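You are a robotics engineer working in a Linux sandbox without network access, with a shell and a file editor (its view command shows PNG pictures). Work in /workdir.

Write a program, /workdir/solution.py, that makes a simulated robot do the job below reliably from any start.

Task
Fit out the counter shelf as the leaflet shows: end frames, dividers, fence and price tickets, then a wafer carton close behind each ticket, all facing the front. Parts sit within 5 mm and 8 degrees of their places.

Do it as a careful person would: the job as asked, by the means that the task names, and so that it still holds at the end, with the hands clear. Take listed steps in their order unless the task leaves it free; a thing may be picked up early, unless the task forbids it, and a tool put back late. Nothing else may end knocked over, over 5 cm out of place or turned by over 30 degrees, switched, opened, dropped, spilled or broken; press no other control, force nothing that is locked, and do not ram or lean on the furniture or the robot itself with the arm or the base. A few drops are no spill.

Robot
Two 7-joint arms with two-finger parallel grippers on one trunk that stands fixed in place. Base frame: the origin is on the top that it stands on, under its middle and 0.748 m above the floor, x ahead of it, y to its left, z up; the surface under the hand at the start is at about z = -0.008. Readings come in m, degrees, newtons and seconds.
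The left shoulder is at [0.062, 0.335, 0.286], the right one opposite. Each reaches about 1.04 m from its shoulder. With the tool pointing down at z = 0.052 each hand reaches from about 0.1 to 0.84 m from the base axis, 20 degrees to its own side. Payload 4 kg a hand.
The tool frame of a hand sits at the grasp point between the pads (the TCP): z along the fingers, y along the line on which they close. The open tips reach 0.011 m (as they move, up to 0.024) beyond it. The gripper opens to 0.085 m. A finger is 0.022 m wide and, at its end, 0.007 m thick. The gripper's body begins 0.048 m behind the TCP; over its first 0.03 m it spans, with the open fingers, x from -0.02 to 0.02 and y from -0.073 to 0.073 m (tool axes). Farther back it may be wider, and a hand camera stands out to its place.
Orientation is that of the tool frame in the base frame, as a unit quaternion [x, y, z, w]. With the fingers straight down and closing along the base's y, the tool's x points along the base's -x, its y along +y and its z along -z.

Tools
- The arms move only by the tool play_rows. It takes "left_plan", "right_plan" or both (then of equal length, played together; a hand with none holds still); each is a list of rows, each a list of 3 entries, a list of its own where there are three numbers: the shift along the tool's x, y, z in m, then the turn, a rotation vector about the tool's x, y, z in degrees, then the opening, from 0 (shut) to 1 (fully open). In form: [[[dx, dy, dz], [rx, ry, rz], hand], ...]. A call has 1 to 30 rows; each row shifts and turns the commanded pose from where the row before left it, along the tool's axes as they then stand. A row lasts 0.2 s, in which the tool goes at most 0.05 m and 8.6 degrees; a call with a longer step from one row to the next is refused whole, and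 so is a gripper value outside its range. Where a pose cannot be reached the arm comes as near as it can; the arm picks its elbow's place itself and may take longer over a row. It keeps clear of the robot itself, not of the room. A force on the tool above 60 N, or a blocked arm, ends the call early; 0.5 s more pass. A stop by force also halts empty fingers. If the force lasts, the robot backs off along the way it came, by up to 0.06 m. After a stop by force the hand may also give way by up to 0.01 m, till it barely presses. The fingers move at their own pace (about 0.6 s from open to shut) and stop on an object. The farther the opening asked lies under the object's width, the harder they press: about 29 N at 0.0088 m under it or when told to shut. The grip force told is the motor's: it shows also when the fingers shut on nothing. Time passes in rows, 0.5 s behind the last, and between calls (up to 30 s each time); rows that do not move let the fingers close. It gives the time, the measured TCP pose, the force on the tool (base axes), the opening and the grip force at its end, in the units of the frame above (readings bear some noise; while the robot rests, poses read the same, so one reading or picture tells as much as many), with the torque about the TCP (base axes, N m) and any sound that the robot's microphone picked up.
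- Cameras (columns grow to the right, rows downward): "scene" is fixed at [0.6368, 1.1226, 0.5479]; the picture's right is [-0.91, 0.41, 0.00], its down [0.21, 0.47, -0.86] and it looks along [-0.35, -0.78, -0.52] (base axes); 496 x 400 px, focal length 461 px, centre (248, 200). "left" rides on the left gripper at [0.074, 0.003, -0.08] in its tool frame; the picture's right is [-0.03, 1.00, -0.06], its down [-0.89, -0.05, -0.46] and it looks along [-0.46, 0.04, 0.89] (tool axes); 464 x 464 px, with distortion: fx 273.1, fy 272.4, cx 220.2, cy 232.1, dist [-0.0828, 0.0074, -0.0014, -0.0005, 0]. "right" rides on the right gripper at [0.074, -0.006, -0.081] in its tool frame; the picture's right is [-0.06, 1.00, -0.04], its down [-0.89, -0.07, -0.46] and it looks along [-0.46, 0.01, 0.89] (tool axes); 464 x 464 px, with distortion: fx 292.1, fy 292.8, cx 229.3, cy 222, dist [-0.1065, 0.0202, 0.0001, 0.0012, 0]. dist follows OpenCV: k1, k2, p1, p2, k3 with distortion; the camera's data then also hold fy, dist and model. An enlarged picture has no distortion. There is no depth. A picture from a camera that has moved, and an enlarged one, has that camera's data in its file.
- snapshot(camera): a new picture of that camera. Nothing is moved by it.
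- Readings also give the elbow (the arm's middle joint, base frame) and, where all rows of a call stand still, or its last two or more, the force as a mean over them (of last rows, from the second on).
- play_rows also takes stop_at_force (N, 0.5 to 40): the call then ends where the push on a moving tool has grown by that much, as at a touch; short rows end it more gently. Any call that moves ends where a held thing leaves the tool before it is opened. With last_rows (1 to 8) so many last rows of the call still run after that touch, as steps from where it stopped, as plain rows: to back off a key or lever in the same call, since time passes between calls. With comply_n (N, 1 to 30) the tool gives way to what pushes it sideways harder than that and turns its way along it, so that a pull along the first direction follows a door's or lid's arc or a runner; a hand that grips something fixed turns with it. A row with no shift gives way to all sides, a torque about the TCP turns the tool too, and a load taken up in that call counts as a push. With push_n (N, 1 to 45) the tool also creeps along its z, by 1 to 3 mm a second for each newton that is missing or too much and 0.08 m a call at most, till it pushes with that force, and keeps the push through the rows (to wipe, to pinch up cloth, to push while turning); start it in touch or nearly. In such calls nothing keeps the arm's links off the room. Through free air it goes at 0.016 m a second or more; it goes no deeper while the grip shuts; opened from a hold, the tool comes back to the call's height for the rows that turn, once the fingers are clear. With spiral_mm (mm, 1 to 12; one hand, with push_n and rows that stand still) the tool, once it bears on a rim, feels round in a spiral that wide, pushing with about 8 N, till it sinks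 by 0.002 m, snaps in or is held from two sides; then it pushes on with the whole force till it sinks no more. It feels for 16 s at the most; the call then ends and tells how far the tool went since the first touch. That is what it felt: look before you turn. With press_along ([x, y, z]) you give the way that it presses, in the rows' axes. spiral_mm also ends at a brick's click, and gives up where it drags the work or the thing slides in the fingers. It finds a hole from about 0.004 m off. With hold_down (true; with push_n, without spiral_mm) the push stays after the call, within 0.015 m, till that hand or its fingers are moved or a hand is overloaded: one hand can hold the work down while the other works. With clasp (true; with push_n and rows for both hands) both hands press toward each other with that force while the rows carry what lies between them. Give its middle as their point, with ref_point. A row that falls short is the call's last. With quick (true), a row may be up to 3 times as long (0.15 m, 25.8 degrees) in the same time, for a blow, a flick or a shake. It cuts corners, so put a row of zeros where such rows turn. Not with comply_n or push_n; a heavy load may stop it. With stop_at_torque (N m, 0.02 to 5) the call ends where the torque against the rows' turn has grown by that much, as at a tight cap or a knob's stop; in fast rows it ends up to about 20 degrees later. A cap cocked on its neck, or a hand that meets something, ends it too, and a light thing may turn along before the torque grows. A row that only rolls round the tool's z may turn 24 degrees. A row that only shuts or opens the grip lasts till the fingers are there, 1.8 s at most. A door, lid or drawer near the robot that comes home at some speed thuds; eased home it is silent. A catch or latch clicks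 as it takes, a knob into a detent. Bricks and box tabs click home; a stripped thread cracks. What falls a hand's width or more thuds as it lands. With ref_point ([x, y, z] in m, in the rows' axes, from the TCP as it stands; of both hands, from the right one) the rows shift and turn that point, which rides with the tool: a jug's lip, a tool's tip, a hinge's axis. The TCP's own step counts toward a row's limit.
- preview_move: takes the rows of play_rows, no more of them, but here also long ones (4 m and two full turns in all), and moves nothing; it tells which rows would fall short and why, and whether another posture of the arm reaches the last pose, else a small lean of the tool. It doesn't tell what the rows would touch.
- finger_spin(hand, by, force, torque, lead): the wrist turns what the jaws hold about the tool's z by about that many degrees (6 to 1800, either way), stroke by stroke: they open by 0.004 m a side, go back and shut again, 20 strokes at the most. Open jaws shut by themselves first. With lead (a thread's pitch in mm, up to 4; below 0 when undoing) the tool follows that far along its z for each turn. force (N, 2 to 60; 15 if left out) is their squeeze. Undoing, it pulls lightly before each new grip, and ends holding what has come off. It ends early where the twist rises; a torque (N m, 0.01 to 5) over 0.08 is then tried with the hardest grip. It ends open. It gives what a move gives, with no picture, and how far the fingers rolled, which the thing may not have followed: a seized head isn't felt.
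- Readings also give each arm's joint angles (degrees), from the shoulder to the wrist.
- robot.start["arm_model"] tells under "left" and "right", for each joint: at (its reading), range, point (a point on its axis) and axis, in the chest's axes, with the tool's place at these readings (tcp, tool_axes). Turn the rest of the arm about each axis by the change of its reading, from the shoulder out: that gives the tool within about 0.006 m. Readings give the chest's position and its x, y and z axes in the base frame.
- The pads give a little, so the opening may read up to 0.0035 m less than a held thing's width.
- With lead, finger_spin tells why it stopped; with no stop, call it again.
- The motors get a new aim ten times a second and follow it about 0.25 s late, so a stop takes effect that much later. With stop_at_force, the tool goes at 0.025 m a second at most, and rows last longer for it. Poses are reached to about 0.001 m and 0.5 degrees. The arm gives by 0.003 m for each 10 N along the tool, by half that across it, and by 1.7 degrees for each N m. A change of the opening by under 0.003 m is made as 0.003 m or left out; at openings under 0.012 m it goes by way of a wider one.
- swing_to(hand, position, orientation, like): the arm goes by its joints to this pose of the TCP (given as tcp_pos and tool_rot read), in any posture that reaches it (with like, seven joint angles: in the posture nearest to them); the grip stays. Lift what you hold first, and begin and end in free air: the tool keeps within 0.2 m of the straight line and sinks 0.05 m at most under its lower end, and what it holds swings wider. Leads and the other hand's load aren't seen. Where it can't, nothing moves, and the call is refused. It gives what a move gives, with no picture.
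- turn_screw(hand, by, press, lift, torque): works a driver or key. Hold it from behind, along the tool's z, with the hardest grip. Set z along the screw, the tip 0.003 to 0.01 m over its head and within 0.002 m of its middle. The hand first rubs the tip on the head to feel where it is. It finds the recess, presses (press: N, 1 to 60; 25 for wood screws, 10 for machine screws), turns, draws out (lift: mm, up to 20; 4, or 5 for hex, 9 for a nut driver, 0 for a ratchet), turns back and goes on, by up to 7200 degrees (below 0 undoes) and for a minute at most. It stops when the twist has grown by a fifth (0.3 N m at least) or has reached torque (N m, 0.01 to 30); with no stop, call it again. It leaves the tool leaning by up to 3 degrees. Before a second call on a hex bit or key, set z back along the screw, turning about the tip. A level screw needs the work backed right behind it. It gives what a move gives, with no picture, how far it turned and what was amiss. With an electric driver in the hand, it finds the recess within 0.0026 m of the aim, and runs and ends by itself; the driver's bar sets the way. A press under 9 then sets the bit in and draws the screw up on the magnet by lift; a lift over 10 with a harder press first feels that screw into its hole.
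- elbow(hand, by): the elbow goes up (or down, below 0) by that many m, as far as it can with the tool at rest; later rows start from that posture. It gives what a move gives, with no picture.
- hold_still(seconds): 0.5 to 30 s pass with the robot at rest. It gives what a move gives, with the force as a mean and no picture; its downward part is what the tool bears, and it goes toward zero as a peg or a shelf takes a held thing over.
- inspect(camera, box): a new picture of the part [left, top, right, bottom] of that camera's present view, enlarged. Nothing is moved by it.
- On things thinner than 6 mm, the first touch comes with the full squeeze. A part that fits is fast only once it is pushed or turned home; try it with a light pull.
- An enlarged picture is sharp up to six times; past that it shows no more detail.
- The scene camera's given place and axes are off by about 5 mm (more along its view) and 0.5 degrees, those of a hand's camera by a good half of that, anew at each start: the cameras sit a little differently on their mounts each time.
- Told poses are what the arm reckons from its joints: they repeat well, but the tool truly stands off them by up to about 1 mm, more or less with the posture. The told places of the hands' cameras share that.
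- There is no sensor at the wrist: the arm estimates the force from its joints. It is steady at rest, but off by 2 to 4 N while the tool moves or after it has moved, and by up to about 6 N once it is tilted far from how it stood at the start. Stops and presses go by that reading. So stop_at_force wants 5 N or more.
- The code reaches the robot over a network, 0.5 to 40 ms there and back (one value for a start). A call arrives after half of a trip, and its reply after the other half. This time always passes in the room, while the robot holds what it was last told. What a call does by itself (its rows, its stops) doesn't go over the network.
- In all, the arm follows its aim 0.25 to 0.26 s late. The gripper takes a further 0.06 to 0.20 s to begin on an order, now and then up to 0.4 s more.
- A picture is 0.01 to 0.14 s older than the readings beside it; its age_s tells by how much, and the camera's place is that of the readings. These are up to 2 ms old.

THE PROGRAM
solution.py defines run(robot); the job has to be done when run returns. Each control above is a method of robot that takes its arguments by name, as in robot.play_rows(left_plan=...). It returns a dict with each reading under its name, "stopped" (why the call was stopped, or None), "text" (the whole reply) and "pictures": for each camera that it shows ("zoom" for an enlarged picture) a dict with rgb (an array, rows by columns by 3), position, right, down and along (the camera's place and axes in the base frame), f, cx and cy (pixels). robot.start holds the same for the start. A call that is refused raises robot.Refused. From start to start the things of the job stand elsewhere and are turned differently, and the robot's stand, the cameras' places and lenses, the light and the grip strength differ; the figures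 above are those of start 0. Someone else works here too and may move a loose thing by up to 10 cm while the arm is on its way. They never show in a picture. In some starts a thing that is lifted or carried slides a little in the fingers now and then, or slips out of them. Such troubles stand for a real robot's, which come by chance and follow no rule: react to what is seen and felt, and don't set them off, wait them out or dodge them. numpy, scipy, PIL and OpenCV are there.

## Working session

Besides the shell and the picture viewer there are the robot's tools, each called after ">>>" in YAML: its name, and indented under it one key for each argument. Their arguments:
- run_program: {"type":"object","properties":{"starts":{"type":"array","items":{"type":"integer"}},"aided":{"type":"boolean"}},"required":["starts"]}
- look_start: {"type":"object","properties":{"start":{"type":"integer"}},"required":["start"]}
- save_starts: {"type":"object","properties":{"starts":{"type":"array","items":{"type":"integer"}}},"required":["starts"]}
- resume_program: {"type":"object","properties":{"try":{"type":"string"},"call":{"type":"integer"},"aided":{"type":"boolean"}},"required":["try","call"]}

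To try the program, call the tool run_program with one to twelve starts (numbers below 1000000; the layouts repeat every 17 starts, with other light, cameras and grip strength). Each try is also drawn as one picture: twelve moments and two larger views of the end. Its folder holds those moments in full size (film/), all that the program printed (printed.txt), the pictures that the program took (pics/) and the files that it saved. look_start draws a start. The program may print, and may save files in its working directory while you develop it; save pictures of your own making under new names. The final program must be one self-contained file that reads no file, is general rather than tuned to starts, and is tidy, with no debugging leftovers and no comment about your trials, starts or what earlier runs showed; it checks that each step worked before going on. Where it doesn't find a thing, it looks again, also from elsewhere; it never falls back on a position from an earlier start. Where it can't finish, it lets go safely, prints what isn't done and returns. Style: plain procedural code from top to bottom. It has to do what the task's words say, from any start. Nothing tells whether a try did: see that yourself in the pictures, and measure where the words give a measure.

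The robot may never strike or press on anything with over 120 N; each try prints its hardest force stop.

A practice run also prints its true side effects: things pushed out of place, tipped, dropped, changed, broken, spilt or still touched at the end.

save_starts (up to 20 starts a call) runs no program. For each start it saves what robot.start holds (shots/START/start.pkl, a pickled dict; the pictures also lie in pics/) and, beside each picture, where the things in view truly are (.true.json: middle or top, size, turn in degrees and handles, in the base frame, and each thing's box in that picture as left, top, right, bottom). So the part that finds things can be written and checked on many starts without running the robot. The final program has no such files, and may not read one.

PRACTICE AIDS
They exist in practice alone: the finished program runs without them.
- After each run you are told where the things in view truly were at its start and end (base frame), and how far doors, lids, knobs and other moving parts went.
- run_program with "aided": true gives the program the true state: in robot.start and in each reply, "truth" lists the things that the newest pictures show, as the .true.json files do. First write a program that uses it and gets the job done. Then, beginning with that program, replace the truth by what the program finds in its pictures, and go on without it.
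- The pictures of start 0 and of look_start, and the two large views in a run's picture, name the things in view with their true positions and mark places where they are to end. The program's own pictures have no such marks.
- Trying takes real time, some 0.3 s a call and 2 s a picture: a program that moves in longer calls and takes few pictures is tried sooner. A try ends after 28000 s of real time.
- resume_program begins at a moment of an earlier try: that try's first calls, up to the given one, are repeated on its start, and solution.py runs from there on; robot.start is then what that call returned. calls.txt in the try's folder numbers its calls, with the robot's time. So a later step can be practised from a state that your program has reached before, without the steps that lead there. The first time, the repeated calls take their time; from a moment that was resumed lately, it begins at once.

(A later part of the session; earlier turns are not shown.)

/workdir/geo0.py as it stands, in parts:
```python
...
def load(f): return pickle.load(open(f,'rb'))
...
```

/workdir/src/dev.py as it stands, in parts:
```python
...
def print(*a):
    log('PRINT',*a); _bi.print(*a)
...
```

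```bash
cd /workdir/src; cat p6_survey.py dev.py x8.py; cat ../tmp/an10.py ../tmp/ed.py ../tmp/lg.sh; ls ../runs | tail -30
```

```text
# ---------------------------------------------------------------- looking round

def begin(robot):
    world.clear()
    world.update({"robot": robot, "readings": dict(robot.start), "scale": 1.0, "counter": 0.0,
                  "shelf": None, "parts": [], "supplies": {}, "insert drawn out": 0.0,
                  "cast": {hand: np.ones(3) for hand in HANDS},
                  "mount error": {hand: np.eye(4) for hand in HANDS}})
    world["opening"] = {hand: FULL_OPENING for hand in HANDS}
    world["lens"] = {hand: look(hand) for hand in HANDS}
    world["mount"] = {hand: inverse(tool_pose(hand)) @ world["lens"][hand]["told"] for hand in HANDS}


def search_shelf():
    """Look over the counter in front of the left arm until the shelf's sockets show."""
    for x, y, heading in ((0.33, 0.35, 135), (0.36, 0.33, 45), (0.4, 0.2, 0), (0.42, 0.48, 90), (0.27, 0.25, -45)):
        area = corners((0.36, 0.36, 0.05)) + (x, y, 0)
        found = guess_shelf(look_at("left", area, from_above(heading, 12), 0.38, heading))
        if found:
            return found
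    raise Trouble("the shelf was not found")


def gauge_camera(hand):
    """Calibrate a hand's camera on the shelf's sockets; the left one also measures the shelf."""
    middle = 0.0 if hand == "left" else 0.1
    views = []
    for extra in (0, 20):
        yaw, sockets = yaw_of(world["shelf"]) + extra, carry(world["shelf"], world["scale"] * SOCKETS)
        for x, half, distance, heading, slant in ((middle, 0.17 - middle / 2, 0.32, 270, 0),
                                                  (0.12, 0.05, 0.25, 180, 12), (1.6 * middle - 0.12, 0.05, 0.25, 180, 12),
                                                  (0, 0.17, 0.42, 180, 30), (middle, 0.17 - middle / 2, 0.32, 90, 5)):
            points = sockets[np.abs(SOCKETS[:, 0] - x) < half]
            views.append(look_at(hand, points, from_above(yaw + heading, slant), distance, yaw + heading))
        if calibrate(hand, views, measure_kit=hand == "left") < 0.1:
            pixels = np.vstack([view["rgb"][::8, ::8].reshape(-1, 3) + 1.0 for view in views])
            world["cast"][hand] = np.median(pixels / pixels.mean(1, keepdims=True), axis=0)
            world["counter"] = world["shelf"][2, 3]
            return
    raise Trouble(f"the {hand} camera could not be calibrated on the shelf")


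def list_parts():
    """The parts, each with its place on the shelf. The pocket that both hands reach best is filled last."""
    rails = [("end frame", RAILS[0]), ("end frame", RAILS[-1])] + [("divider", x) for x in RAILS[1:-1]]
    entries = [(kind, "dark", scaled(x, 0.05, 0.03) @ turn("z", 90)) for kind, x in rails]
    entries += [("ticket", COLOURS[lane], scaled(LANES[lane], -0.054, 0.008)) for lane in (3, 2, 0, 1)]
    entries += [("fence", "dark", scaled(0, -0.024, 0.03))]
    entries += [("carton", colour, scaled(x, 0.0025, 0.03)) for colour, x in zip(COLOURS, LANES)]
    return [{"kind": kind, "colour": colour, "place": place, "supply": "block" if kind in BARS else "insert",
             "pose": None, "home": None, "lost": True, "doubtful": False, "waiting": False, "sureness": 0.0,
             "hand": None, "grip": None, "grasp": None, "failures": []} for kind, colour, place in entries]


def name_of(part):
    return part["kind"] if part["kind"] in BARS else f"{part['colour']} {part['kind']}"


def frame_points(part, *poses):
    """A few points spread over the part at these poses, to aim a camera at."""
    box = corners(size_of(part["kind"]))
    return np.vstack([carry(pose, np.vstack([box, (box + box.mean(0)) / 2])) for pose in poses])


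def viewer(point):
    """The hand whose camera gets best at this point; the other one makes way."""
    near_right, near_left = (length((point - SHOULDER[hand])[:2]) for hand in ("right", "left"))
    hand = "right" if near_right < 0.6 or (near_left < 0.2 and near_right < 0.7) else "left"
    get_ready(hand)
    return hand


def look_round(hand, middle, width, azimuth):
    """Pictures of the area round middle from above and from all sides."""
    area = carry(shift(*middle[:2], world["counter"]) @ turn("z", azimuth), corners((width, width, 0.12), 0.03))
    directions = [UP] + [from_above(azimuth + angle, 22) for angle in (0, 72, 144, 216, 288)]
    rise(hand)
    set_opening(hand, FULL_OPENING)
    return [look_at(hand, area, direction, 0.36) for direction in directions]


def read_prints(part, pose, views, flips):
    """The pose turned by that one of the flips which suits the prints; the first has the benefit of the doubt."""
    options = [about(middle_of(part["kind"], pose), flip) @ pose for flip in flips]
    if part["kind"] in BARS:
        return pose
    misfits = np.array([print_misfit(part, option, views) for option in options])
    misfits[0] -= part["sureness"]
    part["sureness"] = min(np.diff(np.sort(misfits))[0], 0.25)
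    return options[misfits.argmin()]


def half_turns():
    """The turns about its middle after which a box fills the same room; the first two keep it upright."""
    return [np.eye(4)] + [turn(axis, 180) for axis in "zxy"]


def at_home(part):
    return part["pose"] is None or (part["home"] is not None and length((pose_of(part) - part["home"])[:3, 3]) < 0.008)


def survey(supply):
    """Find the parts that stand in the drilled block or in the delivery insert."""
    hand, x, width = ("left", -0.29, 0.3) if supply == "block" else ("right", 0.29, 0.24)
    parts = [part for part in world["parts"] if part["supply"] == supply and at_home(part)]
    parts.sort(key=lambda part: -np.prod(SIZE[part["kind"]]))
    get_ready(hand)
    rise(hand)
    world["supplies"].pop(supply, None)
    for part in parts:
        part.update(lost=True, home=None)
    for y, azimuth in ((0.02, -90), (0.08, -54), (-0.04, -72)):
        missing = [part for part in parts if part["lost"]]
        middle = carry(world["shelf"], (x, y, 0))
        views = look_round(hand, middle, width, yaw_of(world["shelf"]) + azimuth) if missing else []
        for part in missing:
            pose = detect(part, views, middle, upright=True)
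            if pose is not None:
                part.update(pose=fit_standing(part, pose, views)[0], lost=False)
        for part in missing:
            if not part["lost"]:
                part["pose"] = part["home"] = read_prints(part, part["pose"], views, half_turns()[:2])
                part["doubtful"] = part["kind"] not in BARS and part["sureness"] < 0.05
    feet = [carry(part["pose"], corners(size_of(part["kind"]))[:4])[:, :2] for part in parts if not part["lost"]]
    if feet:
        middle, sides, angle = cv2.minAreaRect(np.float32(np.vstack(feet)))
        rim = cv2.boxPoints((middle, np.add(sides, 0.028), angle))
        world["supplies"][supply] = np.array([[(x, y, world["counter"] + z) for x, y in rim] for z in (0, SUPPLY_TOP - 0.002)])


def examine(part):
    """Look closely at a part from two sides and bring its pose up to date; if it is not there it is lost."""
    pose = part["pose"]
    hand, points = viewer(pose[:3, 3]), frame_points(part, pose)
    rise(hand)
    views = [look_at(hand, points, from_above(yaw_of(pose) + side, 28), 0.26, part=part) for side in (-90, 90)]
    leeway = (0.006, 0.006, 0.004, 6, *[0.4 / size_of(part["kind"])[0]] * 2)
    pose, match, _ = polish(part, pose, views, leeway)
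    if match > 0.6:
        part.update(pose=read_prints(part, pose, views, half_turns()[:2 if at_home(part) else 4]), doubtful=False)
    elif at_home(part):
        survey(part["supply"])
    else:
        part["lost"] = True


def search_for(part):
    """Look for a lost part, first where it was last and then all over the counter."""
    last = part["pose"] if part["pose"] is not None else world["shelf"]
    places = carry(world["shelf"], [(0, 0, 0), (-0.3, 0, 0), (0.3, 0, 0), (0.15, 0.2, 0), (-0.2, 0.2, 0)])
    for middle in (last[:3, 3], *sorted(places, key=lambda place: length(place - last[:3, 3]))):
        views = look_round(viewer(middle), middle, 0.22, 360 * chance.random())
        slots = [slot for slot in (part["home"], *stations(part)[::2]) if slot is not None]
        fits = [fit_standing(part, slot, views) for slot in slots if length(slot[:2, 3] - middle[:2]) < 0.15]
        pose = next((pose for pose, match, seen in fits if match > 0.8 and seen > 0.25), None)
        pose = detect(part, views, middle, upright=False) if pose is None else pose
        if pose is not None:
            flips = sorted(half_turns(), key=lambda flip: length(rotation_vector(inverse(last) @ pose @ flip)))
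            part["sureness"] = 0.02
            part.update(pose=read_prints(part, pose, views, flips), lost=False, doubtful=True)
            return
    raise Trouble("it was not found")


# ---- development wrapper
import pickle as _pk, time as _tm, traceback as _tb, copy as _cp, sys as _sys, builtins as _bi
np.set_printoptions(precision=4,suppress=True,linewidth=170)
_n=[0]; _truth={}; _LIMIT=1500
class _Proxy:
    def __init__(s,r): s._r=r; s.start=r.start; s.Refused=r.Refused
    def __getattr__(s,k):
        f=getattr(s._r,k)
        def g(**a):
            out=f(**a)
            if k in('snapshot','inspect') and out.get('truth'):
                t=out['truth']; _truth['things']=t['things'] if isinstance(t,dict) else t
            if k=='swing_to':
                with open('moves.txt','a') as fh: _bi.print('[%5.1f] SWING'%out['time'],a['hand'],world['readings'][a['hand']+'_joint angles'],out[a['hand']+'_joint angles'],out['stopped'],file=fh)
                if out['stopped']: log('   SWING stop',out['stopped'][:80])
            return out
        return g
_look=look
def look(hand,points=None):
    v=_look(hand,points); _n[0]+=1
    w={k:x for k,x in world.items() if k not in('robot','lens','readings','memo')}
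    w['readings']={k:x for k,x in world['readings'].items() if k not in('pictures','truth')}
    if 'lens' in world: w['lens']={h:dict(l,maps={},rgb=np.zeros((464,1,1),np.uint8)) for h,l in world['lens'].items()}
    _pk.dump((dict(v,maps={},truth=_truth.get('things')),w),open('v%03d.pk'%_n[0],'wb')); v['n']=_n[0]
    return v
def log(*a):
    with open('log.txt','a') as f: _bi.print('[%5.1f v%d]'%(world['readings']['time'],_n[0]),*a,file=f)
def print(*a):
    log('PRINT',*a); _bi.print(*a)
_play=play
def play(hand,poses,step=0.035,**o):
    if world['readings']['time']>_LIMIT: raise RuntimeError('dev time limit')
    why=_play(hand,poses,step,**o); r=world['readings']
    if not poses: return why
    with open('moves.txt','a') as f:
        arm=posture(hand,tool_pose(hand))
        _bi.print('[%5.1f v%d]'%(r['time'],_n[0]),hand[0],[hand_numbers(p).round(3).tolist() for p in poses],'miss',((inverse(poses[-1])@tool_pose(hand))[:3,3]*1000).round(1),'q',r[hand+'_joint angles'],'model',arm and (round(arm[1]),round(1000*length(arm[0]-r[hand+'_elbow']))),'w',r[hand+'_grip_width'],r[hand+'_grip_force'],'F',r[hand+'_contact_force'],why and why[:90],[l for l in r['text'].split('\n') if 'heard' in l],file=f)
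    heard=[l for l in r['text'].split('\n') if 'heard' in l]
    if why or heard: log('   stop',hand,_sys._getframe(2).f_code.co_name,'short',(1000*(poses[-1]-tool_pose(hand))[:3,3]).round(1),'F',r[hand+'_contact_force'],why and why[:70],*heard)
    return why
def in_reach(hand,poses):
    rows=rows_for(hand,steps_through(hand,poses,step=0.3,swing=50))
    try: t=world["robot"].preview_move(**{hand+"_plan":rows})["text"]
    except world["robot"].Refused as e: t='fall short REFUSED '+str(e)
    if 'fall short' in t:
        with open('refused.txt','a') as f: _bi.print(_n[0],hand,len(rows),[hand_numbers(p).round(3).tolist() for p in [tool_pose(hand)]+list(poses)],t[:260].replace('\n',' '),file=f)
    return 'fall short' not in t
def _err(part,pose):
    m=middle_of(part['kind'],pose); c=[t for t in _truth.get('things',[]) if part['kind'] in t['name']]
    if not c: return ''
    t=min(c,key=lambda t:length(t['centre']-m[:3,3]))
    return 'TRUE %s yaw %d tilt %d/%d'%((1000*carry(inverse(m),t['centre'])).round(1),wrapped(t['yaw']-yaw_of(pose)),t['tilt'],np.degrees(np.arccos(min(1,pose[2,2]))).round())
_polish=polish
def polish(part,pose,views,*a,**k):
    P,m,s=_polish(part,pose,views,*a,**k); fr=_sys._getframe(1); who=fr.f_code.co_name
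    if who=='fit_standing': who='fs:'+fr.f_back.f_code.co_name
    if who not in('detect','fs:survey'):
        d=inverse(middle_of(part['kind'],pose))@middle_of(part['kind'],P)
        log('   fit',who,name_of(part) if 'review' in who else '','m %.2f s %.2f'%(m,s),(1000*d[:3,3]).round(1),rotation_vector(d).round(1),_err(part,P))
    return P,m,s
_drift=shelf_drift
def shelf_drift(views):
    d=_drift(views); log('   drift',[len(find_rims(v,0.005)[0]) for v in views],None if d is None else ((1000*d[:2,3]).round(1),round(float(yaw_of(d)),2))); return d
def _wrap(name):
    f=globals()[name]
    def g(part,*a):
        log(name,name_of(part),part['hand'] or '',*[(1000*carry(inverse(world['shelf']),p[:3,3])).round() for p in a]); f(part,*a)
        if name=='take': h=part['hand']; log('   took',h,hand_numbers(tool_pose(h))[3:].round(),'depth',part['grip']['depth'],'w %.4f/%.4f'%(grip_width(h),part['grip']['width']),world['readings'][h+'_grip_force'])
    globals()[name]=g
for _k in('take','set_down','hand_over','examine','search_for','lay_aside'): _wrap(_k)
_sl=slide_insert
def slide_insert(d):
    log('slide',d); _sl(d); log('   slid',round(world['insert drawn out'],4))
_run=run
def run(robot):
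    try: _run(_Proxy(robot))
    except Exception: log(_tb.format_exc()); _bi.print(_tb.format_exc()[-600:])
    log('END'); _pk.dump({k:world[k] for k in('shelf','scale','parts')},open('end.pk','wb'))

def run(robot):
    begin(robot); T=robot.start['truth']; T=T['things'] if isinstance(T,dict) else T
    sh=[t for t in T if t['name']=='counter shelf'][0]; s=sh['size'][0]/0.336; z=sh['foot_top_z'][0]
    world.update(scale=s,counter=z); world['shelf']=shift(*sh['centre'][:2],z)@turn('z',sh['yaw'])@shift(y=-0.032*s)
    world['parts']=list_parts(); C=[t for t in T if 'carton' in t['name']]; C.sort(key=lambda t:t['centre'][0]+0.3*t['centre'][1])
    P=world['parts'][10:10+len(C)]
    for p,t in zip(P,C): p.update(pose=shift(*t['centre'][:2],z+0.004)@turn('z',t['yaw']%180),lost=False)
    out=[]; w=0.03*s
    def rec(h,tag,o):
        set_opening(h,o); r=world['readings']; out.append((h,tag,o,r[h+'_grip_width'],r[h+'_grip_force'],r['stopped'])); return r[h+'_grip_force']
    off=int(s*1e4)
    for k,p in enumerate(P):
        h='right' if k<2 else 'left'
        def rd(r): return (r['time'],r[h+'_grip_width'],r[h+'_grip_force'])
        try:
            if k==0: set_opening(h,0); print('shut',rd(world['readings']))
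            get_ready(h); set_opening(h,0.048); tool=p['pose']@hand_pose(0,0,0.125*s-0.028+tip_reach(w),0)
            travel(h,shift(z=0.06)@tool,[tool]); feel_toward(h,tool); u,pre=(0.0029,0.0035,0.0042,0.005)[(k+off)%4],w+0.004
            for n in range(20):
                set_opening(h,0.048); T=tool@shift(y=chance.uniform(-1,1)*0.001)@turn('z',chance.uniform(-2,2))@turn('x',chance.uniform(-.7,.7)); move(h,T)
                set_opening(h,pre); t0=world['readings']['time']; set_opening(h,w-u+chance.uniform(-1,1)*0.0002); tr=[rd(world['readings'])]; st=world['readings']['stopped']
                play(h,[shift(z=0.008)@T],step=0.002); tr.append(rd(world['readings'])); play(h,[T],step=0.002); tr.append(rd(world['readings']))
                out.append((k,u,pre,t0,tr,st))
                if tr[-1][2]<1: break
            set_opening(h,0.048); move(h,shift(z=0.06)@tool)
        except Trouble as e: print(e)
    _pk.dump((w,out),open('grip.pk','wb'))
import pickle,numpy as np,glob,sys
for f in sorted(glob.glob(f'/workdir/runs/{sys.argv[1]}_start*/grip.pk')):
    w,out=pickle.load(open(f,'rb')); print(f[14:26],round(w*1000,2))
    for k in range(4):
        R=[r for r in out if r[0]==k]
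        if not R: continue
        F=np.array([[x[2] for x in r[4]] for r in R]); fm=lambda r:' '.join('%.1f:%.1f/%.1f'%(t-r[3],1000*(w-x),f) for t,x,f in r[4])
        print(' ',k,'u%.1f'%(1000*R[0][1]),'n',len(R),'F %.1f..%.1f'%(F[:-1].min(initial=99),F.max()),'|',fm(R[0]),'|',fm(R[-1]) if len(R)>1 else '')
import re,glob
def _f(n): return glob.glob(f'/workdir/src/p{n}_*.py')[0] if isinstance(n,int) else n
def rep(n,a,b,count=1):
    s=open(_f(n)).read(); assert a in s,('missing',n,a[:60]); assert count!=1 or s.count(a)==1,('many',n,a[:60]); open(_f(n),'w').write(s.replace(a,b))
def fun(n,name,new):
    s=open(_f(n)).read(); m=re.search(r'^(@.*\n)?def '+name+r'\(.*?(?=^\n\n(?:def |@|# --)|\Z)'.replace('.*?','[\\s\\S]*?'),s,re.M); assert m,name
    new=new.strip('\n')
    open(_f(n),'w').write(s[:m.start()]+new+'\n'+s[m.end():] if new else s[:m.start()-2]+s[m.end():])
#!/bin/bash
# usage: lg.sh run from to
awk -v a=${2:-0} -v b=${3:-99999} '{t=substr($0,2); t=t+0; if (t>=a && t<=b) print}' /workdir/runs/$1/log.txt | sed -e 's/stopped in row.*changed by as.*//' -e 's/  */ /g' -e 's/\[ /[/g' -e 's/ \]/]/g' -e 's/measure_grasp/mg/' -e 's/array//' | cut -c1-170
014_start118
014_start12
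014_start27
014_start4
014_start45
014_start7
015_start0
015_start2
015_start3
015_start5
016_start0
016_start1
016_start2
016_start3
017_start0
017_start16
017_start4
017_start9
018_start16
018_start3
018_start9
019_start16
019_start9
020_start16
020_start9
021_start16
021_start2
021_start4
021_start6
021_start9
```

```bash
cd /workdir; python3 tmp/an10.py 021; python3 tmp/an10.py 020 | cut -c1-170
```

```text
021_start16/ 30.62
  0 u2.9 n 1 F 99.0..0.0 | 1.9:2.9/0.0 3.2:2.9/0.0 4.6:2.9/0.0 | 
  1 u3.5 n 20 F 4.4..9.6 | 1.3:1.7/9.6 2.7:1.7/9.1 4.2:1.7/9.2 | 1.4:2.1/7.7 2.7:2.1/8.3 4.0:2.1/8.2
  2 u4.2 n 20 F 6.7..10.2 | 1.1:2.1/9.4 2.6:2.1/9.3 4.2:2.1/9.5 | 1.4:2.1/7.8 2.9:2.1/7.3 4.4:2.1/7.9
  3 u5.0 n 20 F 6.6..8.8 | 2.0:3.3/7.1 3.4:3.3/7.0 4.7:3.3/6.6 | 1.3:3.3/8.2 2.8:3.3/7.9 4.2:3.3/8.1
021_start2/g 28.39
  0 u2.9 n 4 F 1.5..8.5 | 1.1:1.8/7.9 2.5:1.8/8.1 3.8:1.8/8.5 | 1.1:2.5/0.9 2.4:2.5/0.4 3.8:2.5/0.8
  1 u3.5 n 2 F 7.7..8.2 | 1.2:2.1/7.7 2.5:2.1/8.2 3.8:1.8/8.2 | 1.9:3.2/0.0 3.4:3.6/0.1 4.8:3.6/0.0
  2 u4.2 n 10 F 1.5..9.1 | 1.1:2.5/9.0 2.5:2.5/8.3 3.8:2.5/8.5 | 1.1:3.2/1.0 2.6:3.2/1.0 4.2:3.2/0.5
  3 u5.0 n 20 F 7.0..9.7 | 1.3:2.9/8.8 2.9:2.9/8.6 4.2:2.9/9.1 | 1.1:3.2/7.9 2.6:3.2/7.9 4.2:3.2/8.1
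021_start4/g 29.64
  0 u2.9 n 11 F 2.6..8.9 | 1.1:0.8/8.5 2.5:0.8/8.9 3.8:0.8/7.9 | 1.8:3.2/0.1 3.1:3.2/0.1 4.4:3.2/0.1
  1 u3.5 n 20 F 5.6..10.2 | 1.3:1.2/9.5 2.6:1.2/9.1 3.9:1.2/9.2 | 1.1:1.2/6.7 2.4:1.2/6.3 3.9:1.2/7.0
  2 u4.2 n 20 F 5.7..10.4 | 1.3:1.6/10.4 2.8:1.6/9.9 4.3:1.6/9.8 | 1.3:2.4/7.5 2.7:2.4/7.9 4.0:2.4/6.7
  3 u5.0 n 20 F 3.2..7.9 | 1.9:3.2/4.0 3.1:3.2/3.8 5.3:3.6/5.1 | 1.1:3.6/7.4 2.4:3.6/7.2 3.9:3.6/7.5
021_start6/g 30.98
  0 u5.0 n 20 F 8.9..11.1 | 1.1:1.3/11.1 2.4:1.3/10.8 3.7:1.3/11.0 | 1.1:1.3/9.5 2.5:1.3/9.8 3.8:1.3/9.6
  1 u2.9 n 20 F 4.6..5.6 | 1.1:0.6/5.0 2.6:0.6/5.5 3.9:0.6/5.0 | 1.3:0.6/5.4 2.8:0.6/5.2 4.1:0.6/5.6
  2 u3.5 n 20 F 6.5..8.3 | 1.3:0.6/7.2 2.6:0.6/7.1 3.9:0.6/7.0 | 1.1:0.6/7.3 2.6:0.6/7.7 4.1:0.6/7.6
  3 u4.2 n 20 F 7.1..10.2 | 1.1:0.6/9.7 2.6:0.6/9.7 3.9:0.6/9.2 | 1.1:1.1/7.7 2.4:1.1/8.2 3.7:1.1/7.9
021_start9/g 29.38
  0 u5.0 n 1 F 99.0..0.0 | 1.8:5.0/0.0 3.2:5.0/0.0 4.5:5.0/0.0 | 
  1 u2.9 n 3 F 9.0..9.9 | 1.1:1.0/9.5 2.6:1.0/9.7 4.1:1.0/9.0 | 1.8:3.4/0.0 3.3:3.4/0.1 4.9:3.4/0.1
  2 u3.5 n 3 F 4.5..6.8 | 1.6:2.7/6.5 3.1:2.7/6.8 4.5:2.7/6.3 | 1.7:-5.7/0.0 2.3:3.4/0.0 3.0:3.4/0.0
  3 u4.2 n 20 F 7.6..11.5 | 1.3:2.2/10.2 2.6:2.2/11.1 4.0:2.2/10.7 | 1.3:2.7/8.8 2.8:2.7/8.1 4.4:2.7/8.8
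020_start16/ 30.62
  0 u3.5 n 1 F 99.0..12.5 | 1.3:2.5/12.5 2.3:3.3/0.0 3.3:3.3/0.1 4.3:3.3/0.2 5.4:3.3/0.1 | 
  1 u2.2 n 1 F 99.0..12.4 | 1.1:1.3/12.4 2.1:-1.0/1.4 3.1:2.5/0.0 4.1:2.5/0.0 5.2:2.5/0.0 | 
  2 u3.5 n 14 F 7.4..9.9 | 0.9:1.7/9.9 1.9:1.7/8.9 3.0:1.7/9.0 4.0:1.7/9.1 5.0:1.7/9.3 | 1.1:1.7/7.8 2.1:1.7/7.9 3.2:1.7/8.3 4.2:1.7/7.9 5.2:1.7/8.7
  3 u5.0 n 14 F 4.7..9.3 | 1.9:3.3/6.9 2.9:3.3/7.5 3.9:3.3/7.0 4.9:3.3/6.8 5.9:3.3/6.9 | 1.4:3.3/7.9 2.4:3.3/8.4 3.4:3.3/8.5 4.4:3.3/7.8 5.4:3.3/8.5
020_start9/g 29.38
  0 u3.5 n 4 F 8.4..9.2 | 1.3:2.2/8.5 2.4:2.2/8.5 3.4:2.2/8.6 4.4:2.2/8.8 5.4:2.2/8.6 | 1.1:2.2/9.1 2.1:-5.7/0.1 3.2:3.8/0.0 4.2:3.8/0.1 5.2:3.8/0.0
  1 u2.2 n 1 F 99.0..14.1 | 1.3:1.0/14.1 2.4:-7.8/0.0 3.4:1.8/0.0 4.4:1.8/0.2 5.4:1.8/0.0 | 
  2 u3.5 n 14 F 8.4..10.1 | 1.1:1.8/9.0 2.1:1.8/9.7 3.1:1.8/9.2 4.2:1.8/9.3 5.2:1.8/9.5 | 1.1:1.8/9.1 2.1:1.8/9.6 3.1:1.8/9.0 4.2:1.8/9.1 5.2:1.8/9.0
  3 u5.0 n 14 F 5.1..9.3 | 1.9:3.4/5.2 2.9:3.4/5.5 3.9:3.4/5.5 4.9:3.4/5.3 6.0:3.4/5.5 | 1.3:3.8/8.3 2.3:3.8/8.4 3.3:3.8/8.2 4.3:3.8/8.6 5.4:3.8/8.7
```

```bash
cd /workdir; for r in 017_start4 017_start9 017_start16; do echo $r; grep -E "slide|slid " runs/$r/log.txt | cut -c1-60; grep -oE "^\[[^]]*\] [lr]|w [0-9.]+ [0-9.]+ F" runs/$r/moves.txt | paste - - | awk '{w=$(NF-2); f=$(NF-1); if (w>0.02 && w<0.034) printf "%s %s%s %.1f/%s; ", $1,$2,$3,w*1000,f}'; echo; done; cat src/x7.py | tail -22; cat runs/021_start9/calls.txt | sed -n 20,40p | cut -c1-200
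```

```text
017_start4
[456.0 v74] slide 0.09
[469.8 v74]    stop right slide_insert short [ 0.1  0.  -7.1
[472.3 v74]    stop right slide_insert short [ 0.  -0.3 -7.9
[486.1 v74]    slid 0.0894
[702.5 v109] slide 0
[717.6 v109]    stop right slide_insert short [-0.3  0.3 -6.
[720.1 v109]    stop right slide_insert short [ 0.2 -0.3 -7.
[733.6 v109]    slid -0.0004
[151.9 v25]l 24.0/0.0; [155.6 v25]l 24.0/0.2; [160.7 v26]l 24.0/0.1; [191.8 v32]l 24.0/0.0; [195.5 v32]l 24.0/0.1; [200.8 v33]l 24.0/0.0; [236.6 v39]l 24.0/0.0; [240.1 v39]l 24.0/0.1; [245.3 v40]l 24.0/0.1; [275.0 v46]l 24.0/0.1; [278.7 v46]l 24.0/0.0; [283.7 v47]l 24.0/0.0; [319.0 v53]l 24.0/0.1; [322.3 v53]l 24.0/0.0; [327.3 v54]l 24.0/0.0; [378.0 v61]l 28.0/9.9; [380.1 v61]l 28.0/10.0; [386.9 v61]l 28.0/8.9; [393.0 v64]l 28.0/9.8; [395.9 v64]l 28.0/9.7; [397.2 v64]l 28.0/9.6; [401.4 v64]l 28.0/9.5; [426.8 v68]r 28.0/8.6; [428.9 v68]r 28.0/8.6; [437.6 v68]r 28.0/8.8; [443.5 v71]r 28.0/8.2; [446.5 v71]r 28.0/8.7; [447.8 v71]r 28.0/8.6; [451.9 v71]r 28.0/8.4; [476.3 v74]r 28.0/16.5; [482.1 v74]r 27.6/17.2; [725.1 v109]r 28.4/17.0; [730.3 v109]r 27.6/18.2; [740.1 v109]l 24.0/0.0; [744.1 v109]l 24.0/0.0; [749.4 v110]l 24.0/0.0; [795.2 v117]l 28.0/8.4; [797.1 v117]l 28.0/8.0; [808.5 v117]l 28.0/8.7; [814.7 v120]l 28.0/8.0; [817.6 v120]l 28.0/8.0; [818.9 v120]l 28.0/7.9; [823.0 v120]l 28.0/8.3; [849.2 v124]l 28.4/9.0; [851.4 v124]l 28.4/9.3; [862.8 v124]l 28.4/8.7; [868.7 v127]l 28.4/8.9; [874.1 v127]l 28.4/9.1; [906.3 v131]l 28.0/9.6; [908.2 v131]l 28.0/9.7; [918.7 v131]l 28.0/9.9; [924.6 v134]l 28.0/9.6; [930.0 v134]l 28.0/9.8; [960.1 v138]l 28.4/8.6; [962.2 v138]l 28.4/7.6; [975.0 v138]l 28.4/7.6; [981.0 v141]l 28.4/8.0; [983.9 v141]l 28.4/8.2; [985.2 v141]l 28.4/7.9; [989.6 v141]l 28.4/8.1; 
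017_start9
[493.6 v83] slide 0.09
[517.1 v83]    slid 0.0896
[718.5 v118] slide 0
[744.0 v118]    slid -0.0012
[144.5 v25]l 23.9/0.1; [148.4 v25]l 23.9/0.0; [153.5 v26]l 23.9/0.1; [186.0 v32]l 23.9/0.1; [190.0 v32]l 23.9/0.0; [195.0 v33]l 23.9/0.0; [225.3 v39]l 23.9/0.1; [229.5 v39]l 23.9/0.1; [234.6 v40]l 23.9/0.1; [265.3 v46]l 23.9/0.1; [269.5 v46]l 23.9/0.0; [274.5 v47]l 23.9/0.1; [305.1 v53]l 23.9/0.1; [309.3 v53]l 23.9/0.0; [314.6 v54]l 23.9/0.1; [363.2 v62]l 23.7/0.0; [366.5 v62]l 23.7/0.0; [371.6 v63]l 23.7/0.0; [418.8 v70]r 27.6/9.3; [420.7 v70]r 27.6/9.8; [428.9 v70]r 27.6/8.7; [437.5 v73]r 27.6/9.6; [442.5 v73]r 27.6/9.4; [466.0 v77]r 27.2/9.3; [468.2 v77]r 27.2/9.2; [476.1 v77]r 27.2/8.1; [481.1 v80]r 27.2/8.5; [484.0 v80]r 27.2/9.0; [485.3 v80]r 27.2/9.0; [489.5 v80]r 27.2/8.8; [507.3 v83]r 27.6/19.1; [513.2 v83]r 27.2/19.3; [734.2 v118]r 27.6/18.8; [740.0 v118]r 27.6/18.7; [750.8 v118]l 23.9/0.1; [754.8 v118]l 23.9/0.1; [759.9 v119]l 23.9/0.0; [819.1 v128]l 27.6/9.8; [821.2 v128]l 27.6/10.0; [831.3 v128]l 27.6/9.6; [837.8 v131]l 27.6/9.8; [843.2 v131]l 27.6/9.8; [868.8 v135]l 28.0/9.7; [870.9 v135]l 28.0/10.3; [881.3 v135]l 28.0/10.3; [887.4 v138]l 28.0/9.9; [892.3 v138]l 28.0/10.0; [920.9 v142]l 27.2/8.5; [923.0 v142]l 27.2/8.5; [933.9 v142]l 27.2/8.2; [939.5 v145]l 27.2/8.0; [945.2 v145]l 27.2/8.7; [983.7 v151]l 21.6/20.2; [1018.9 v154]l 26.0/0.0; [1019.8 v154]l 23.2/0.2; [1079.3 v160]l 26.5/0.0; [1080.3 v160]l 23.2/0.0; [1117.6 v163]l 26.5/0.1; [1118.5 v163]l 23.2/0.0; [1164.7 v166]r 26.5/0.0; [1165.6 v166]r 22.4/0.0; [1214.6 v170]l 27.6/8.9; [1216.7 v170]l 27.6/8.6; [1229.2 v170]l 27.6/8.7; [1236.0 v173]l 27.6/9.0; [1238.9 v173]l 27.6/8.7; [1240.2 v173]l 27.6/9.0; [1244.3 v173]l 27.6/8.9; 
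017_start16
[1122.1 v141] slide 0.09
[1143.0 v141]    stop right slide_insert short [ -0.3   0.1 
[1145.2 v141]    stop right slide_insert short [ -0.2  -0.2 
[1147.6 v141]    stop right slide_insert short [  0.5   0.7 
[1150.0 v141]    stop right slide_insert short [  0.   -0.3 
[1152.3 v141]    stop right slide_insert short [ -0.6  -0.3 
[1155.6 v141] PRINT Held up: the delivery insert did not sli
[1155.6 v141] slide 0.09
[1162.7 v141]    stop right slide_insert short [ -0.4  -0.8 
[1165.0 v141]    stop right slide_insert short [  0.2  -0.2 
[1167.2 v141]    stop right slide_insert short [ -0.4  -0.1 
[1169.7 v141]    stop right slide_insert short [  0.2   0.  
[1172.0 v141]    stop right slide_insert short [  0.2   0.4 
[1175.3 v141] PRINT Held up: the delivery insert did not sli
[1175.3 v141] slide 0.09
[1182.6 v141]    stop right slide_insert short [ -0.4  -0.7 
[1184.8 v141]    stop right slide_insert short [  0.7   0.6 
[1187.2 v141]    stop right slide_insert short [ -0.1  -0.3 
[1201.3 v141]    slid 0.0902
[155.2 v25]l 23.8/0.1; [158.8 v25]l 23.8/0.1; [163.9 v26]l 23.8/0.1; [193.2 v32]l 24.2/0.0; [197.3 v32]l 24.2/0.0; [202.4 v33]l 24.2/0.1; [498.9 v70]l 24.2/0.0; [505.6 v70]l 24.2/0.0; [510.6 v71]l 24.2/0.0; [551.8 v77]l 24.2/0.2; [554.8 v77]l 24.2/0.0; [559.8 v78]l 24.2/0.1; [594.6 v84]l 24.2/0.1; [597.5 v84]l 24.2/0.0; [602.6 v85]l 24.2/0.2; [637.0 v91]l 24.2/0.1; [640.5 v91]l 24.2/0.0; [645.6 v92]l 24.2/0.1; [688.4 v99]r 28.5/7.7; [690.6 v99]r 28.5/7.3; [696.7 v99]r 28.5/7.8; [705.3 v102]r 28.5/8.1; [710.4 v102]r 28.5/7.9; [739.2 v106]l 28.5/12.9; [740.5 v106]l 26.9/0.0; [747.3 v106]l 26.9/0.0; [818.8 v118]r 29.6/0.1; [820.4 v118]r 24.6/0.1; [981.8 v133]l 27.7/2.1; [982.8 v133]l 25.4/2.0; [1047.5 v137]l 27.7/0.3; [1048.5 v137]l 24.2/2.6; [1116.3 v141]l 27.7/1.3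; [1117.2 v141]l 24.6/2.8; [1126.6 v141]l 23.8/0.1; [1191.4 v141]r 30.0/26.4; [1197.2 v141]r 28.5/19.6; 
    P=world['parts'][10:10+len(C)]
    for p,t in zip(P,C): p.update(pose=shift(*t['centre'][:2],z+0.004)@turn('z',t['yaw']%180),lost=False)
    out=[]; w=0.03*s
    def rec(h,tag,o):
        set_opening(h,o); r=world['readings']; out.append((h,tag,o,r[h+'_grip_width'],r[h+'_grip_force'],r['stopped'])); return r[h+'_grip_force']
    for h in HANDS:
        for o in np.arange(0.026,0.0281,0.0002):
            for pre in (0.034,0.048):
                set_opening(h,pre); rec(h,'free%d'%(pre*1000),o)
    for k,p in enumerate(P):
        h='right' if k<2 else 'left'
        try:
            get_ready(h); set_opening(h,0.048); tool=p['pose']@hand_pose(0,0,0.125*s-0.028+tip_reach(w),0)
            travel(h,shift(z=0.06)@tool,[tool]); feel_toward(h,tool); top=0
            for u in np.repeat(np.arange(0.0009,0.0065,0.0003),2):
                set_opening(h,w+0.004); f=rec(h,k,w-u)
                if f>8: rest(1.5); r=world['readings']; out.append((h,k,w-u,r[h+'_grip_width'],r[h+'_grip_force'],'held')); f2=r[h+'_grip_force']
                top=max(top,f)
                if top>8 and (f<1 or f2<1 or f>19): break
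            set_opening(h,0.048); move(h,shift(z=0.06)@tool)
        except Trouble as e: print(e)
    _pk.dump((w,out),open('grip.pk','wb'))
20 29.8 s play_rows
21 33.5 s play_rows
22 34.2 s play_rows
23 35.4 s play_rows
24 36.5 s play_rows
25 38.0 s play_rows
26 39.5 s play_rows
27 40.8 s play_rows
28 41.6 s play_rows
29 42.8 s play_rows
30 43.9 s play_rows
31 45.4 s play_rows
32 46.9 s play_rows
33 48.0 s play_rows
34 48.8 s play_rows
35 49.9 s play_rows
36 51.7 s play_rows
37 53.2 s play_rows
38 54.8 s play_rows
39 55.9 s play_rows
40 56.8 s play_rows
```

```bash
cd /workdir; cat > tmp/an11.py <<'E'
import pickle,glob
for f in sorted(glob.glob('runs/01[89]_start*/grip.pk')):
    w,out=pickle.load(open(f,'rb')); print(f[5:16],round(w*1000,2))
    tags=[]
    for r in out:
        if r[1] not in tags: tags.append(r[1])
    for k in tags:
        R=[r for r in out if r[1]==k]
        if str(k).startswith('free'): continue
        try: print(' ',k,' '.join('%.1f:%.1f/%.1f%s'%(1000*(w-r[2]),1000*(w-r[3]),r[4],'h' if r[5]=='held' else '') for r in R[:44]))
        except Exception as e: print(k,R[0])
E
python3 tmp/an11.py | cut -c1-700
```

```text
018_start16 30.62
  0 0.9:0.2/1.6 0.9:0.2/0.4 1.2:0.2/2.6 1.2:0.6/2.9 1.5:0.6/3.0 1.5:0.6/3.5 1.8:1.7/0.1 1.8:1.7/0.0 2.1:1.7/0.1 2.1:1.7/0.1 2.4:2.5/0.0 2.4:2.5/0.1 2.7:2.5/0.1 2.7:2.5/0.1 3.0:2.5/0.1 3.0:2.5/0.2 3.3:3.7/0.0 3.3:3.7/0.1 3.6:3.7/0.0 3.6:3.7/0.0 3.9:3.7/0.1 3.9:3.7/0.1 4.2:3.7/0.1 4.2:3.7/0.0 4.5:4.5/0.0 4.5:4.5/0.2 4.8:4.5/0.3 4.8:4.5/0.4 5.1:5.2/0.4 5.1:5.2/0.1 5.4:5.2/0.1 5.4:5.2/0.0 5.7:5.2/0.1 5.7:5.2/0.4 6.0:5.6/1.2 6.0:5.2/0.9 6.3:5.6/2.7 6.3:5.2/0.4
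  1 0.9:0.2/1.3 0.9:0.2/2.2 1.2:0.6/2.8 1.2:0.2/1.2 1.5:1.7/0.0 1.5:1.7/0.0 1.8:1.7/0.0 1.8:1.7/0.0 2.1:1.7/0.0 2.1:1.7/0.0 2.4:2.5/0.1 2.4:2.5/0.1 2.7:2.5/0.0 2.7:2.5/0.0 3.0:2.5/0.0 3.0:2.5/0.1 3.3:3.7/0.1 3.3:3.7/0.2 3.6:3.7/0.1 3.6:3.7/0.0 3.9:3.7/0.0 3.9:3.7/0.0 4.2:3.7/0.1 4.2:3.7/0.0 4.5:4.5/0.0 4.5:4.5/0.1 4.8:4.5/0.1 4.8:4.5/0.1 5.1:4.5/0.0 5.1:4.5/0.0 5.4:5.2/1.5 5.4:4.9/0.5 5.7:4.9/0.5 5.7:5.2/2.3 6.0:5.2/0.3 6.0:5.2/2.6 6.3:5.2/2.5 6.3:5.2/3.5
  2 0.9:0.2/1.9 0.9:0.2/0.6 1.2:0.2/2.4 1.2:0.6/2.8 1.5:0.6/3.0 1.5:0.6/3.7 1.8:1.7/0.1 1.8:1.7/0.0 2.1:1.7/0.0 2.1:1.7/0.1 2.4:2.5/0.3 2.4:2.5/0.6 2.7:2.5/0.2 2.7:2.1/0.1 3.0:2.5/2.3 3.0:2.5/1.0 3.3:2.5/2.0 3.3:2.5/0.7 3.6:2.5/1.7 3.6:2.5/2.7 3.9:2.9/3.1 3.9:2.9/3.8 4.2:4.5/0.1 4.2:4.5/0.1 4.5:4.5/0.1 4.5:4.5/0.0 4.8:4.5/0.1 4.8:4.5/0.1 5.1:4.5/0.0 5.1:4.5/0.1 5.4:5.2/0.0 5.4:5.2/0.1 5.7:5.2/0.1 5.7:5.2/0.1 6.0:5.2/0.1 6.0:5.2/0.1 6.3:6.0/1.3 6.3:6.0/0.6
  3 0.9:0.2/2.0 0.9:0.2/0.7 1.2:0.2/2.3 1.2:0.6/3.2 1.5:0.6/3.1 1.5:0.6/3.1 1.8:1.3/0.7 1.8:1.3/0.5 2.1:1.3/1.5 2.1:1.3/0.7 2.4:1.3/2.5 2.4:1.3/3.4 2.7:1.3/3.4 2.7:1.7/3.3 3.0:2.9/0.0 3.0:2.9/0.1 3.3:2.9/0.1 3.3:2.9/0.1 3.6:3.7/0.2 3.6:3.7/0.5 3.9:3.7/0.1 3.9:3.7/0.1 4.2:3.7/0.1 4.2:3.7/0.4 4.5:4.1/1.2 4.5:4.1/1.1 4.8:4.1/2.8 4.8:4.1/0.5 5.1:4.1/2.4 5.1:4.1/3.3 5.4:6.0/0.3 5.4:5.6/0.1 5.7:5.6/0.1 5.7:5.6/0.0 6.0:5.6/0.1 6.0:5.6/0.1 6.3:5.6/0.0 6.3:5.6/0.0
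018_start3/ 30.18
  0 0.9:0.2/1.0 0.9:0.2/0.0 1.2:0.2/1.8 1.2:0.2/1.8 1.5:0.5/2.2 1.5:0.5/3.0 1.8:0.5/3.0 1.8:0.5/2.4 2.1:0.5/5.7 2.1:0.5/3.1 2.4:0.5/4.2 2.4:0.5/4.9 2.7:0.5/4.4 2.7:0.5/5.2 3.0:0.5/6.6 3.0:0.5/6.4 3.3:1.0/8.3 3.3:1.0/7.8h 3.3:0.5/6.9 3.6:0.5/6.6 3.6:1.0/8.2 3.6:1.0/8.5h 3.9:1.0/8.7 3.9:1.0/8.5h 3.9:1.0/8.8 3.9:1.0/8.9h 4.2:1.0/8.7 4.2:1.0/9.3h 4.2:1.0/8.7 4.2:1.0/8.9h 4.5:1.8/9.2 4.5:1.8/9.4h 4.5:1.3/8.6 4.5:1.3/8.6h 4.8:1.3/9.0 4.8:1.3/8.1h 4.8:1.3/8.9 4.8:1.3/8.9h 5.1:2.1/10.8 5.1:2.1/10.4h 5.1:1.8/8.9 5.1:1.8/9.1h 5.4:2.1/10.5 5.4:2.1/9.9h
  1 0.9:0.2/1.8 0.9:0.2/0.2 1.2:0.2/1.9 1.2:0.2/2.6 1.5:0.5/2.1 1.5:0.5/1.8 1.8:0.5/2.9 1.8:0.5/2.6 2.1:0.5/4.7 2.1:0.5/2.5 2.4:0.5/4.3 2.4:0.5/4.5 2.7:0.5/4.6 2.7:0.5/4.1 3.0:0.5/6.6 3.0:0.5/6.7 3.3:0.5/7.9 3.3:0.5/6.6 3.6:1.0/8.8 3.6:1.0/8.7h 3.6:0.5/8.1 3.6:0.5/7.6h 3.9:1.0/9.2 3.9:1.0/9.2h 3.9:1.0/9.2 3.9:1.0/9.3h 4.2:1.0/8.4 4.2:1.0/8.8h 4.2:1.0/9.0 4.2:1.0/8.9h 4.5:1.3/10.6 4.5:1.3/10.0h 4.5:1.0/8.4 4.5:1.0/9.1h 4.8:1.3/10.5 4.8:1.3/10.4h 4.8:1.3/10.2 4.8:1.3/11.0h 5.1:1.8/11.0 5.1:1.8/11.8h 5.1:1.8/11.2 5.1:1.8/10.9h 5.4:1.8/10.9 5.4:1.8/11.3h
  2 0.9:0.2/1.0 0.9:0.2/2.0 1.2:0.2/2.1 1.2:0.2/2.4 1.5:0.2/2.2 1.5:0.5/1.9 1.8:0.5/2.7 1.8:0.5/2.4 2.1:0.5/3.1 2.1:1.0/2.7 2.4:1.0/4.4 2.4:1.0/2.6 2.7:1.0/4.5 2.7:1.0/5.2 3.0:1.0/5.3 3.0:1.0/5.3 3.3:1.3/6.6 3.3:1.3/6.6 3.6:1.3/6.0 3.6:1.3/6.3 3.9:1.3/8.0 3.9:1.3/7.6 4.2:1.3/8.2 4.2:1.3/8.2h 4.2:1.3/8.3 4.2:1.3/8.1h 4.5:1.3/8.8 4.5:1.3/8.7h 4.5:1.8/8.7 4.5:1.8/8.6h 4.8:1.8/9.0 4.8:1.8/8.7h 4.8:1.8/8.7 4.8:1.8/8.4h 5.1:1.8/8.6 5.1:1.8/9.0h 5.1:1.8/8.7 5.1:1.8/9.1h 5.4:2.7/9.6 5.4:2.7/9.9h 5.4:2.7/8.5 5.4:2.7/8.4h 5.7:2.7/9.1 5.7:2.7/9.2h
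  3 0.9:0.2/0.8 0.9:0.2/2.0 1.2:0.2/2.4 1.2:0.5/1.8 1.5:0.5/2.7 1.5:0.5/2.3 1.8:0.5/3.0 1.8:0.5/2.3 2.1:0.5/5.0 2.1:0.5/2.9 2.4:0.5/3.8 2.4:0.5/4.4 2.7:0.5/4.6 2.7:0.5/5.1 3.0:1.0/6.4 3.0:1.0/6.4 3.3:1.0/8.5 3.3:1.0/7.7h 3.3:1.0/6.4 3.6:1.0/8.1 3.6:1.0/8.3h 3.6:1.0/8.6 3.6:1.0/7.9h 3.9:1.0/8.7 3.9:1.0/8.8h 3.9:1.0/8.4 3.9:1.0/8.2h 4.2:1.0/8.9 4.2:1.0/9.1h 4.2:1.0/8.1 4.2:1.0/8.8h 4.5:1.8/9.6 4.5:1.8/9.3h 4.5:1.8/8.6 4.5:1.8/8.4h 4.8:1.8/8.5 4.8:1.8/8.7h 4.8:1.8/8.9 4.8:1.8/9.2h 5.1:1.8/9.2 5.1:1.8/9.4h 5.1:1.8/8.8 5.1:1.8/9.3h 5.4:2.1/10.7
018_start9/ 29.38
  0 0.9:0.1/2.4 0.9:0.1/0.7 1.2:0.1/2.2 1.2:0.6/3.0 1.5:0.6/3.3 1.5:0.6/3.7 1.8:1.8/0.1 1.8:1.8/0.1 2.1:1.8/0.0 2.1:1.8/0.0 2.4:2.7/0.1 2.4:2.7/0.1 2.7:2.7/0.0 2.7:2.7/0.1 3.0:2.7/0.1 3.0:2.7/0.1 3.3:3.8/0.1 3.3:3.8/0.0 3.6:3.8/0.1 3.6:3.8/0.0 3.9:3.8/0.0 3.9:3.8/0.1 4.2:4.6/0.1 4.2:4.6/0.2 4.5:4.6/0.1 4.5:4.6/0.0 4.8:4.6/0.1 4.8:4.6/0.1 5.1:4.6/0.0 5.1:4.6/0.0 5.4:5.5/0.1 5.4:5.5/0.1 5.7:5.5/0.0 5.7:5.5/0.1 6.0:5.7/1.6 6.0:5.7/0.3 6.3:5.7/0.2 6.3:5.7/0.2
  1 0.9:0.1/1.1 0.9:0.1/0.7 1.2:0.1/2.1 1.2:0.6/3.4 1.5:0.6/3.5 1.5:0.6/3.9 1.8:2.2/0.1 1.8:1.8/0.1 2.1:1.8/0.2 2.1:1.8/0.0 2.4:1.8/0.0 2.4:1.8/0.1 2.7:2.2/2.0 2.7:1.8/0.9 3.0:2.2/2.2 3.0:2.2/3.8 3.3:2.2/4.0 3.3:2.2/3.7 3.6:2.9/0.1 3.6:2.9/0.0 3.9:4.2/0.1 3.9:4.2/0.1 4.2:4.2/0.1 4.2:4.2/0.1 4.5:4.2/0.0 4.5:4.2/0.0 4.8:5.0/0.0 4.8:5.0/0.0 5.1:5.0/0.0 5.1:5.0/0.2 5.4:5.0/0.0 5.4:5.0/0.1 5.7:6.2/0.1 5.7:6.2/0.1 6.0:6.2/0.1 6.0:6.2/0.0 6.3:6.2/0.0 6.3:6.2/0.1
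  2 0.9:0.1/2.3 0.9:0.1/0.4 1.2:0.1/2.5 1.2:0.6/3.1 1.5:0.6/2.6 1.5:0.6/3.8 1.8:1.8/0.3 1.8:1.4/0.4 2.1:1.4/0.5 2.1:1.8/2.3 2.4:1.8/0.7 2.4:1.8/2.6 2.7:1.8/3.1 2.7:1.8/3.7 3.0:1.8/3.9 3.0:1.8/3.6 3.3:3.4/0.2 3.3:3.4/0.1 3.6:3.4/0.0 3.6:3.4/0.0 3.9:3.4/0.1 3.9:3.4/0.0 4.2:4.6/0.1 4.2:4.6/0.0 4.5:4.6/0.1 4.5:4.6/0.0 4.8:4.6/0.0 4.8:4.6/0.1 5.1:5.5/0.1 5.1:5.5/0.1 5.4:5.5/0.0 5.4:5.5/0.0 5.7:5.5/0.0 5.7:5.5/0.0 6.0:6.2/0.6 6.0:5.7/0.0 6.3:5.7/0.1 6.3:5.7/0.0
  3 0.9:0.1/2.1 0.9:0.1/1.0 1.2:0.1/2.3 1.2:0.6/2.9 1.5:0.6/3.1 1.5:0.6/4.1 1.8:1.8/0.1 1.8:1.8/0.1 2.1:1.8/0.1 2.1:1.8/0.2 2.4:1.8/0.0 2.4:1.8/0.0 2.7:2.9/0.0 2.7:2.9/0.1 3.0:2.9/0.1 3.0:2.9/0.1 3.3:2.9/0.0 3.3:2.9/0.1 3.6:3.8/0.1 3.6:3.8/0.0 3.9:3.8/0.1 3.9:3.8/0.1 4.2:3.8/0.2 4.2:3.8/0.2 4.5:3.8/0.0 4.5:3.8/0.0 4.8:5.0/0.0 4.8:5.0/0.0 5.1:5.0/0.1 5.1:5.0/0.1 5.4:5.0/0.0 5.4:5.0/0.0 5.7:5.7/0.8 5.7:5.7/0.3 6.0:5.7/0.0 6.0:5.7/0.1 6.3:5.7/2.3 6.3:5.7/0.8
```

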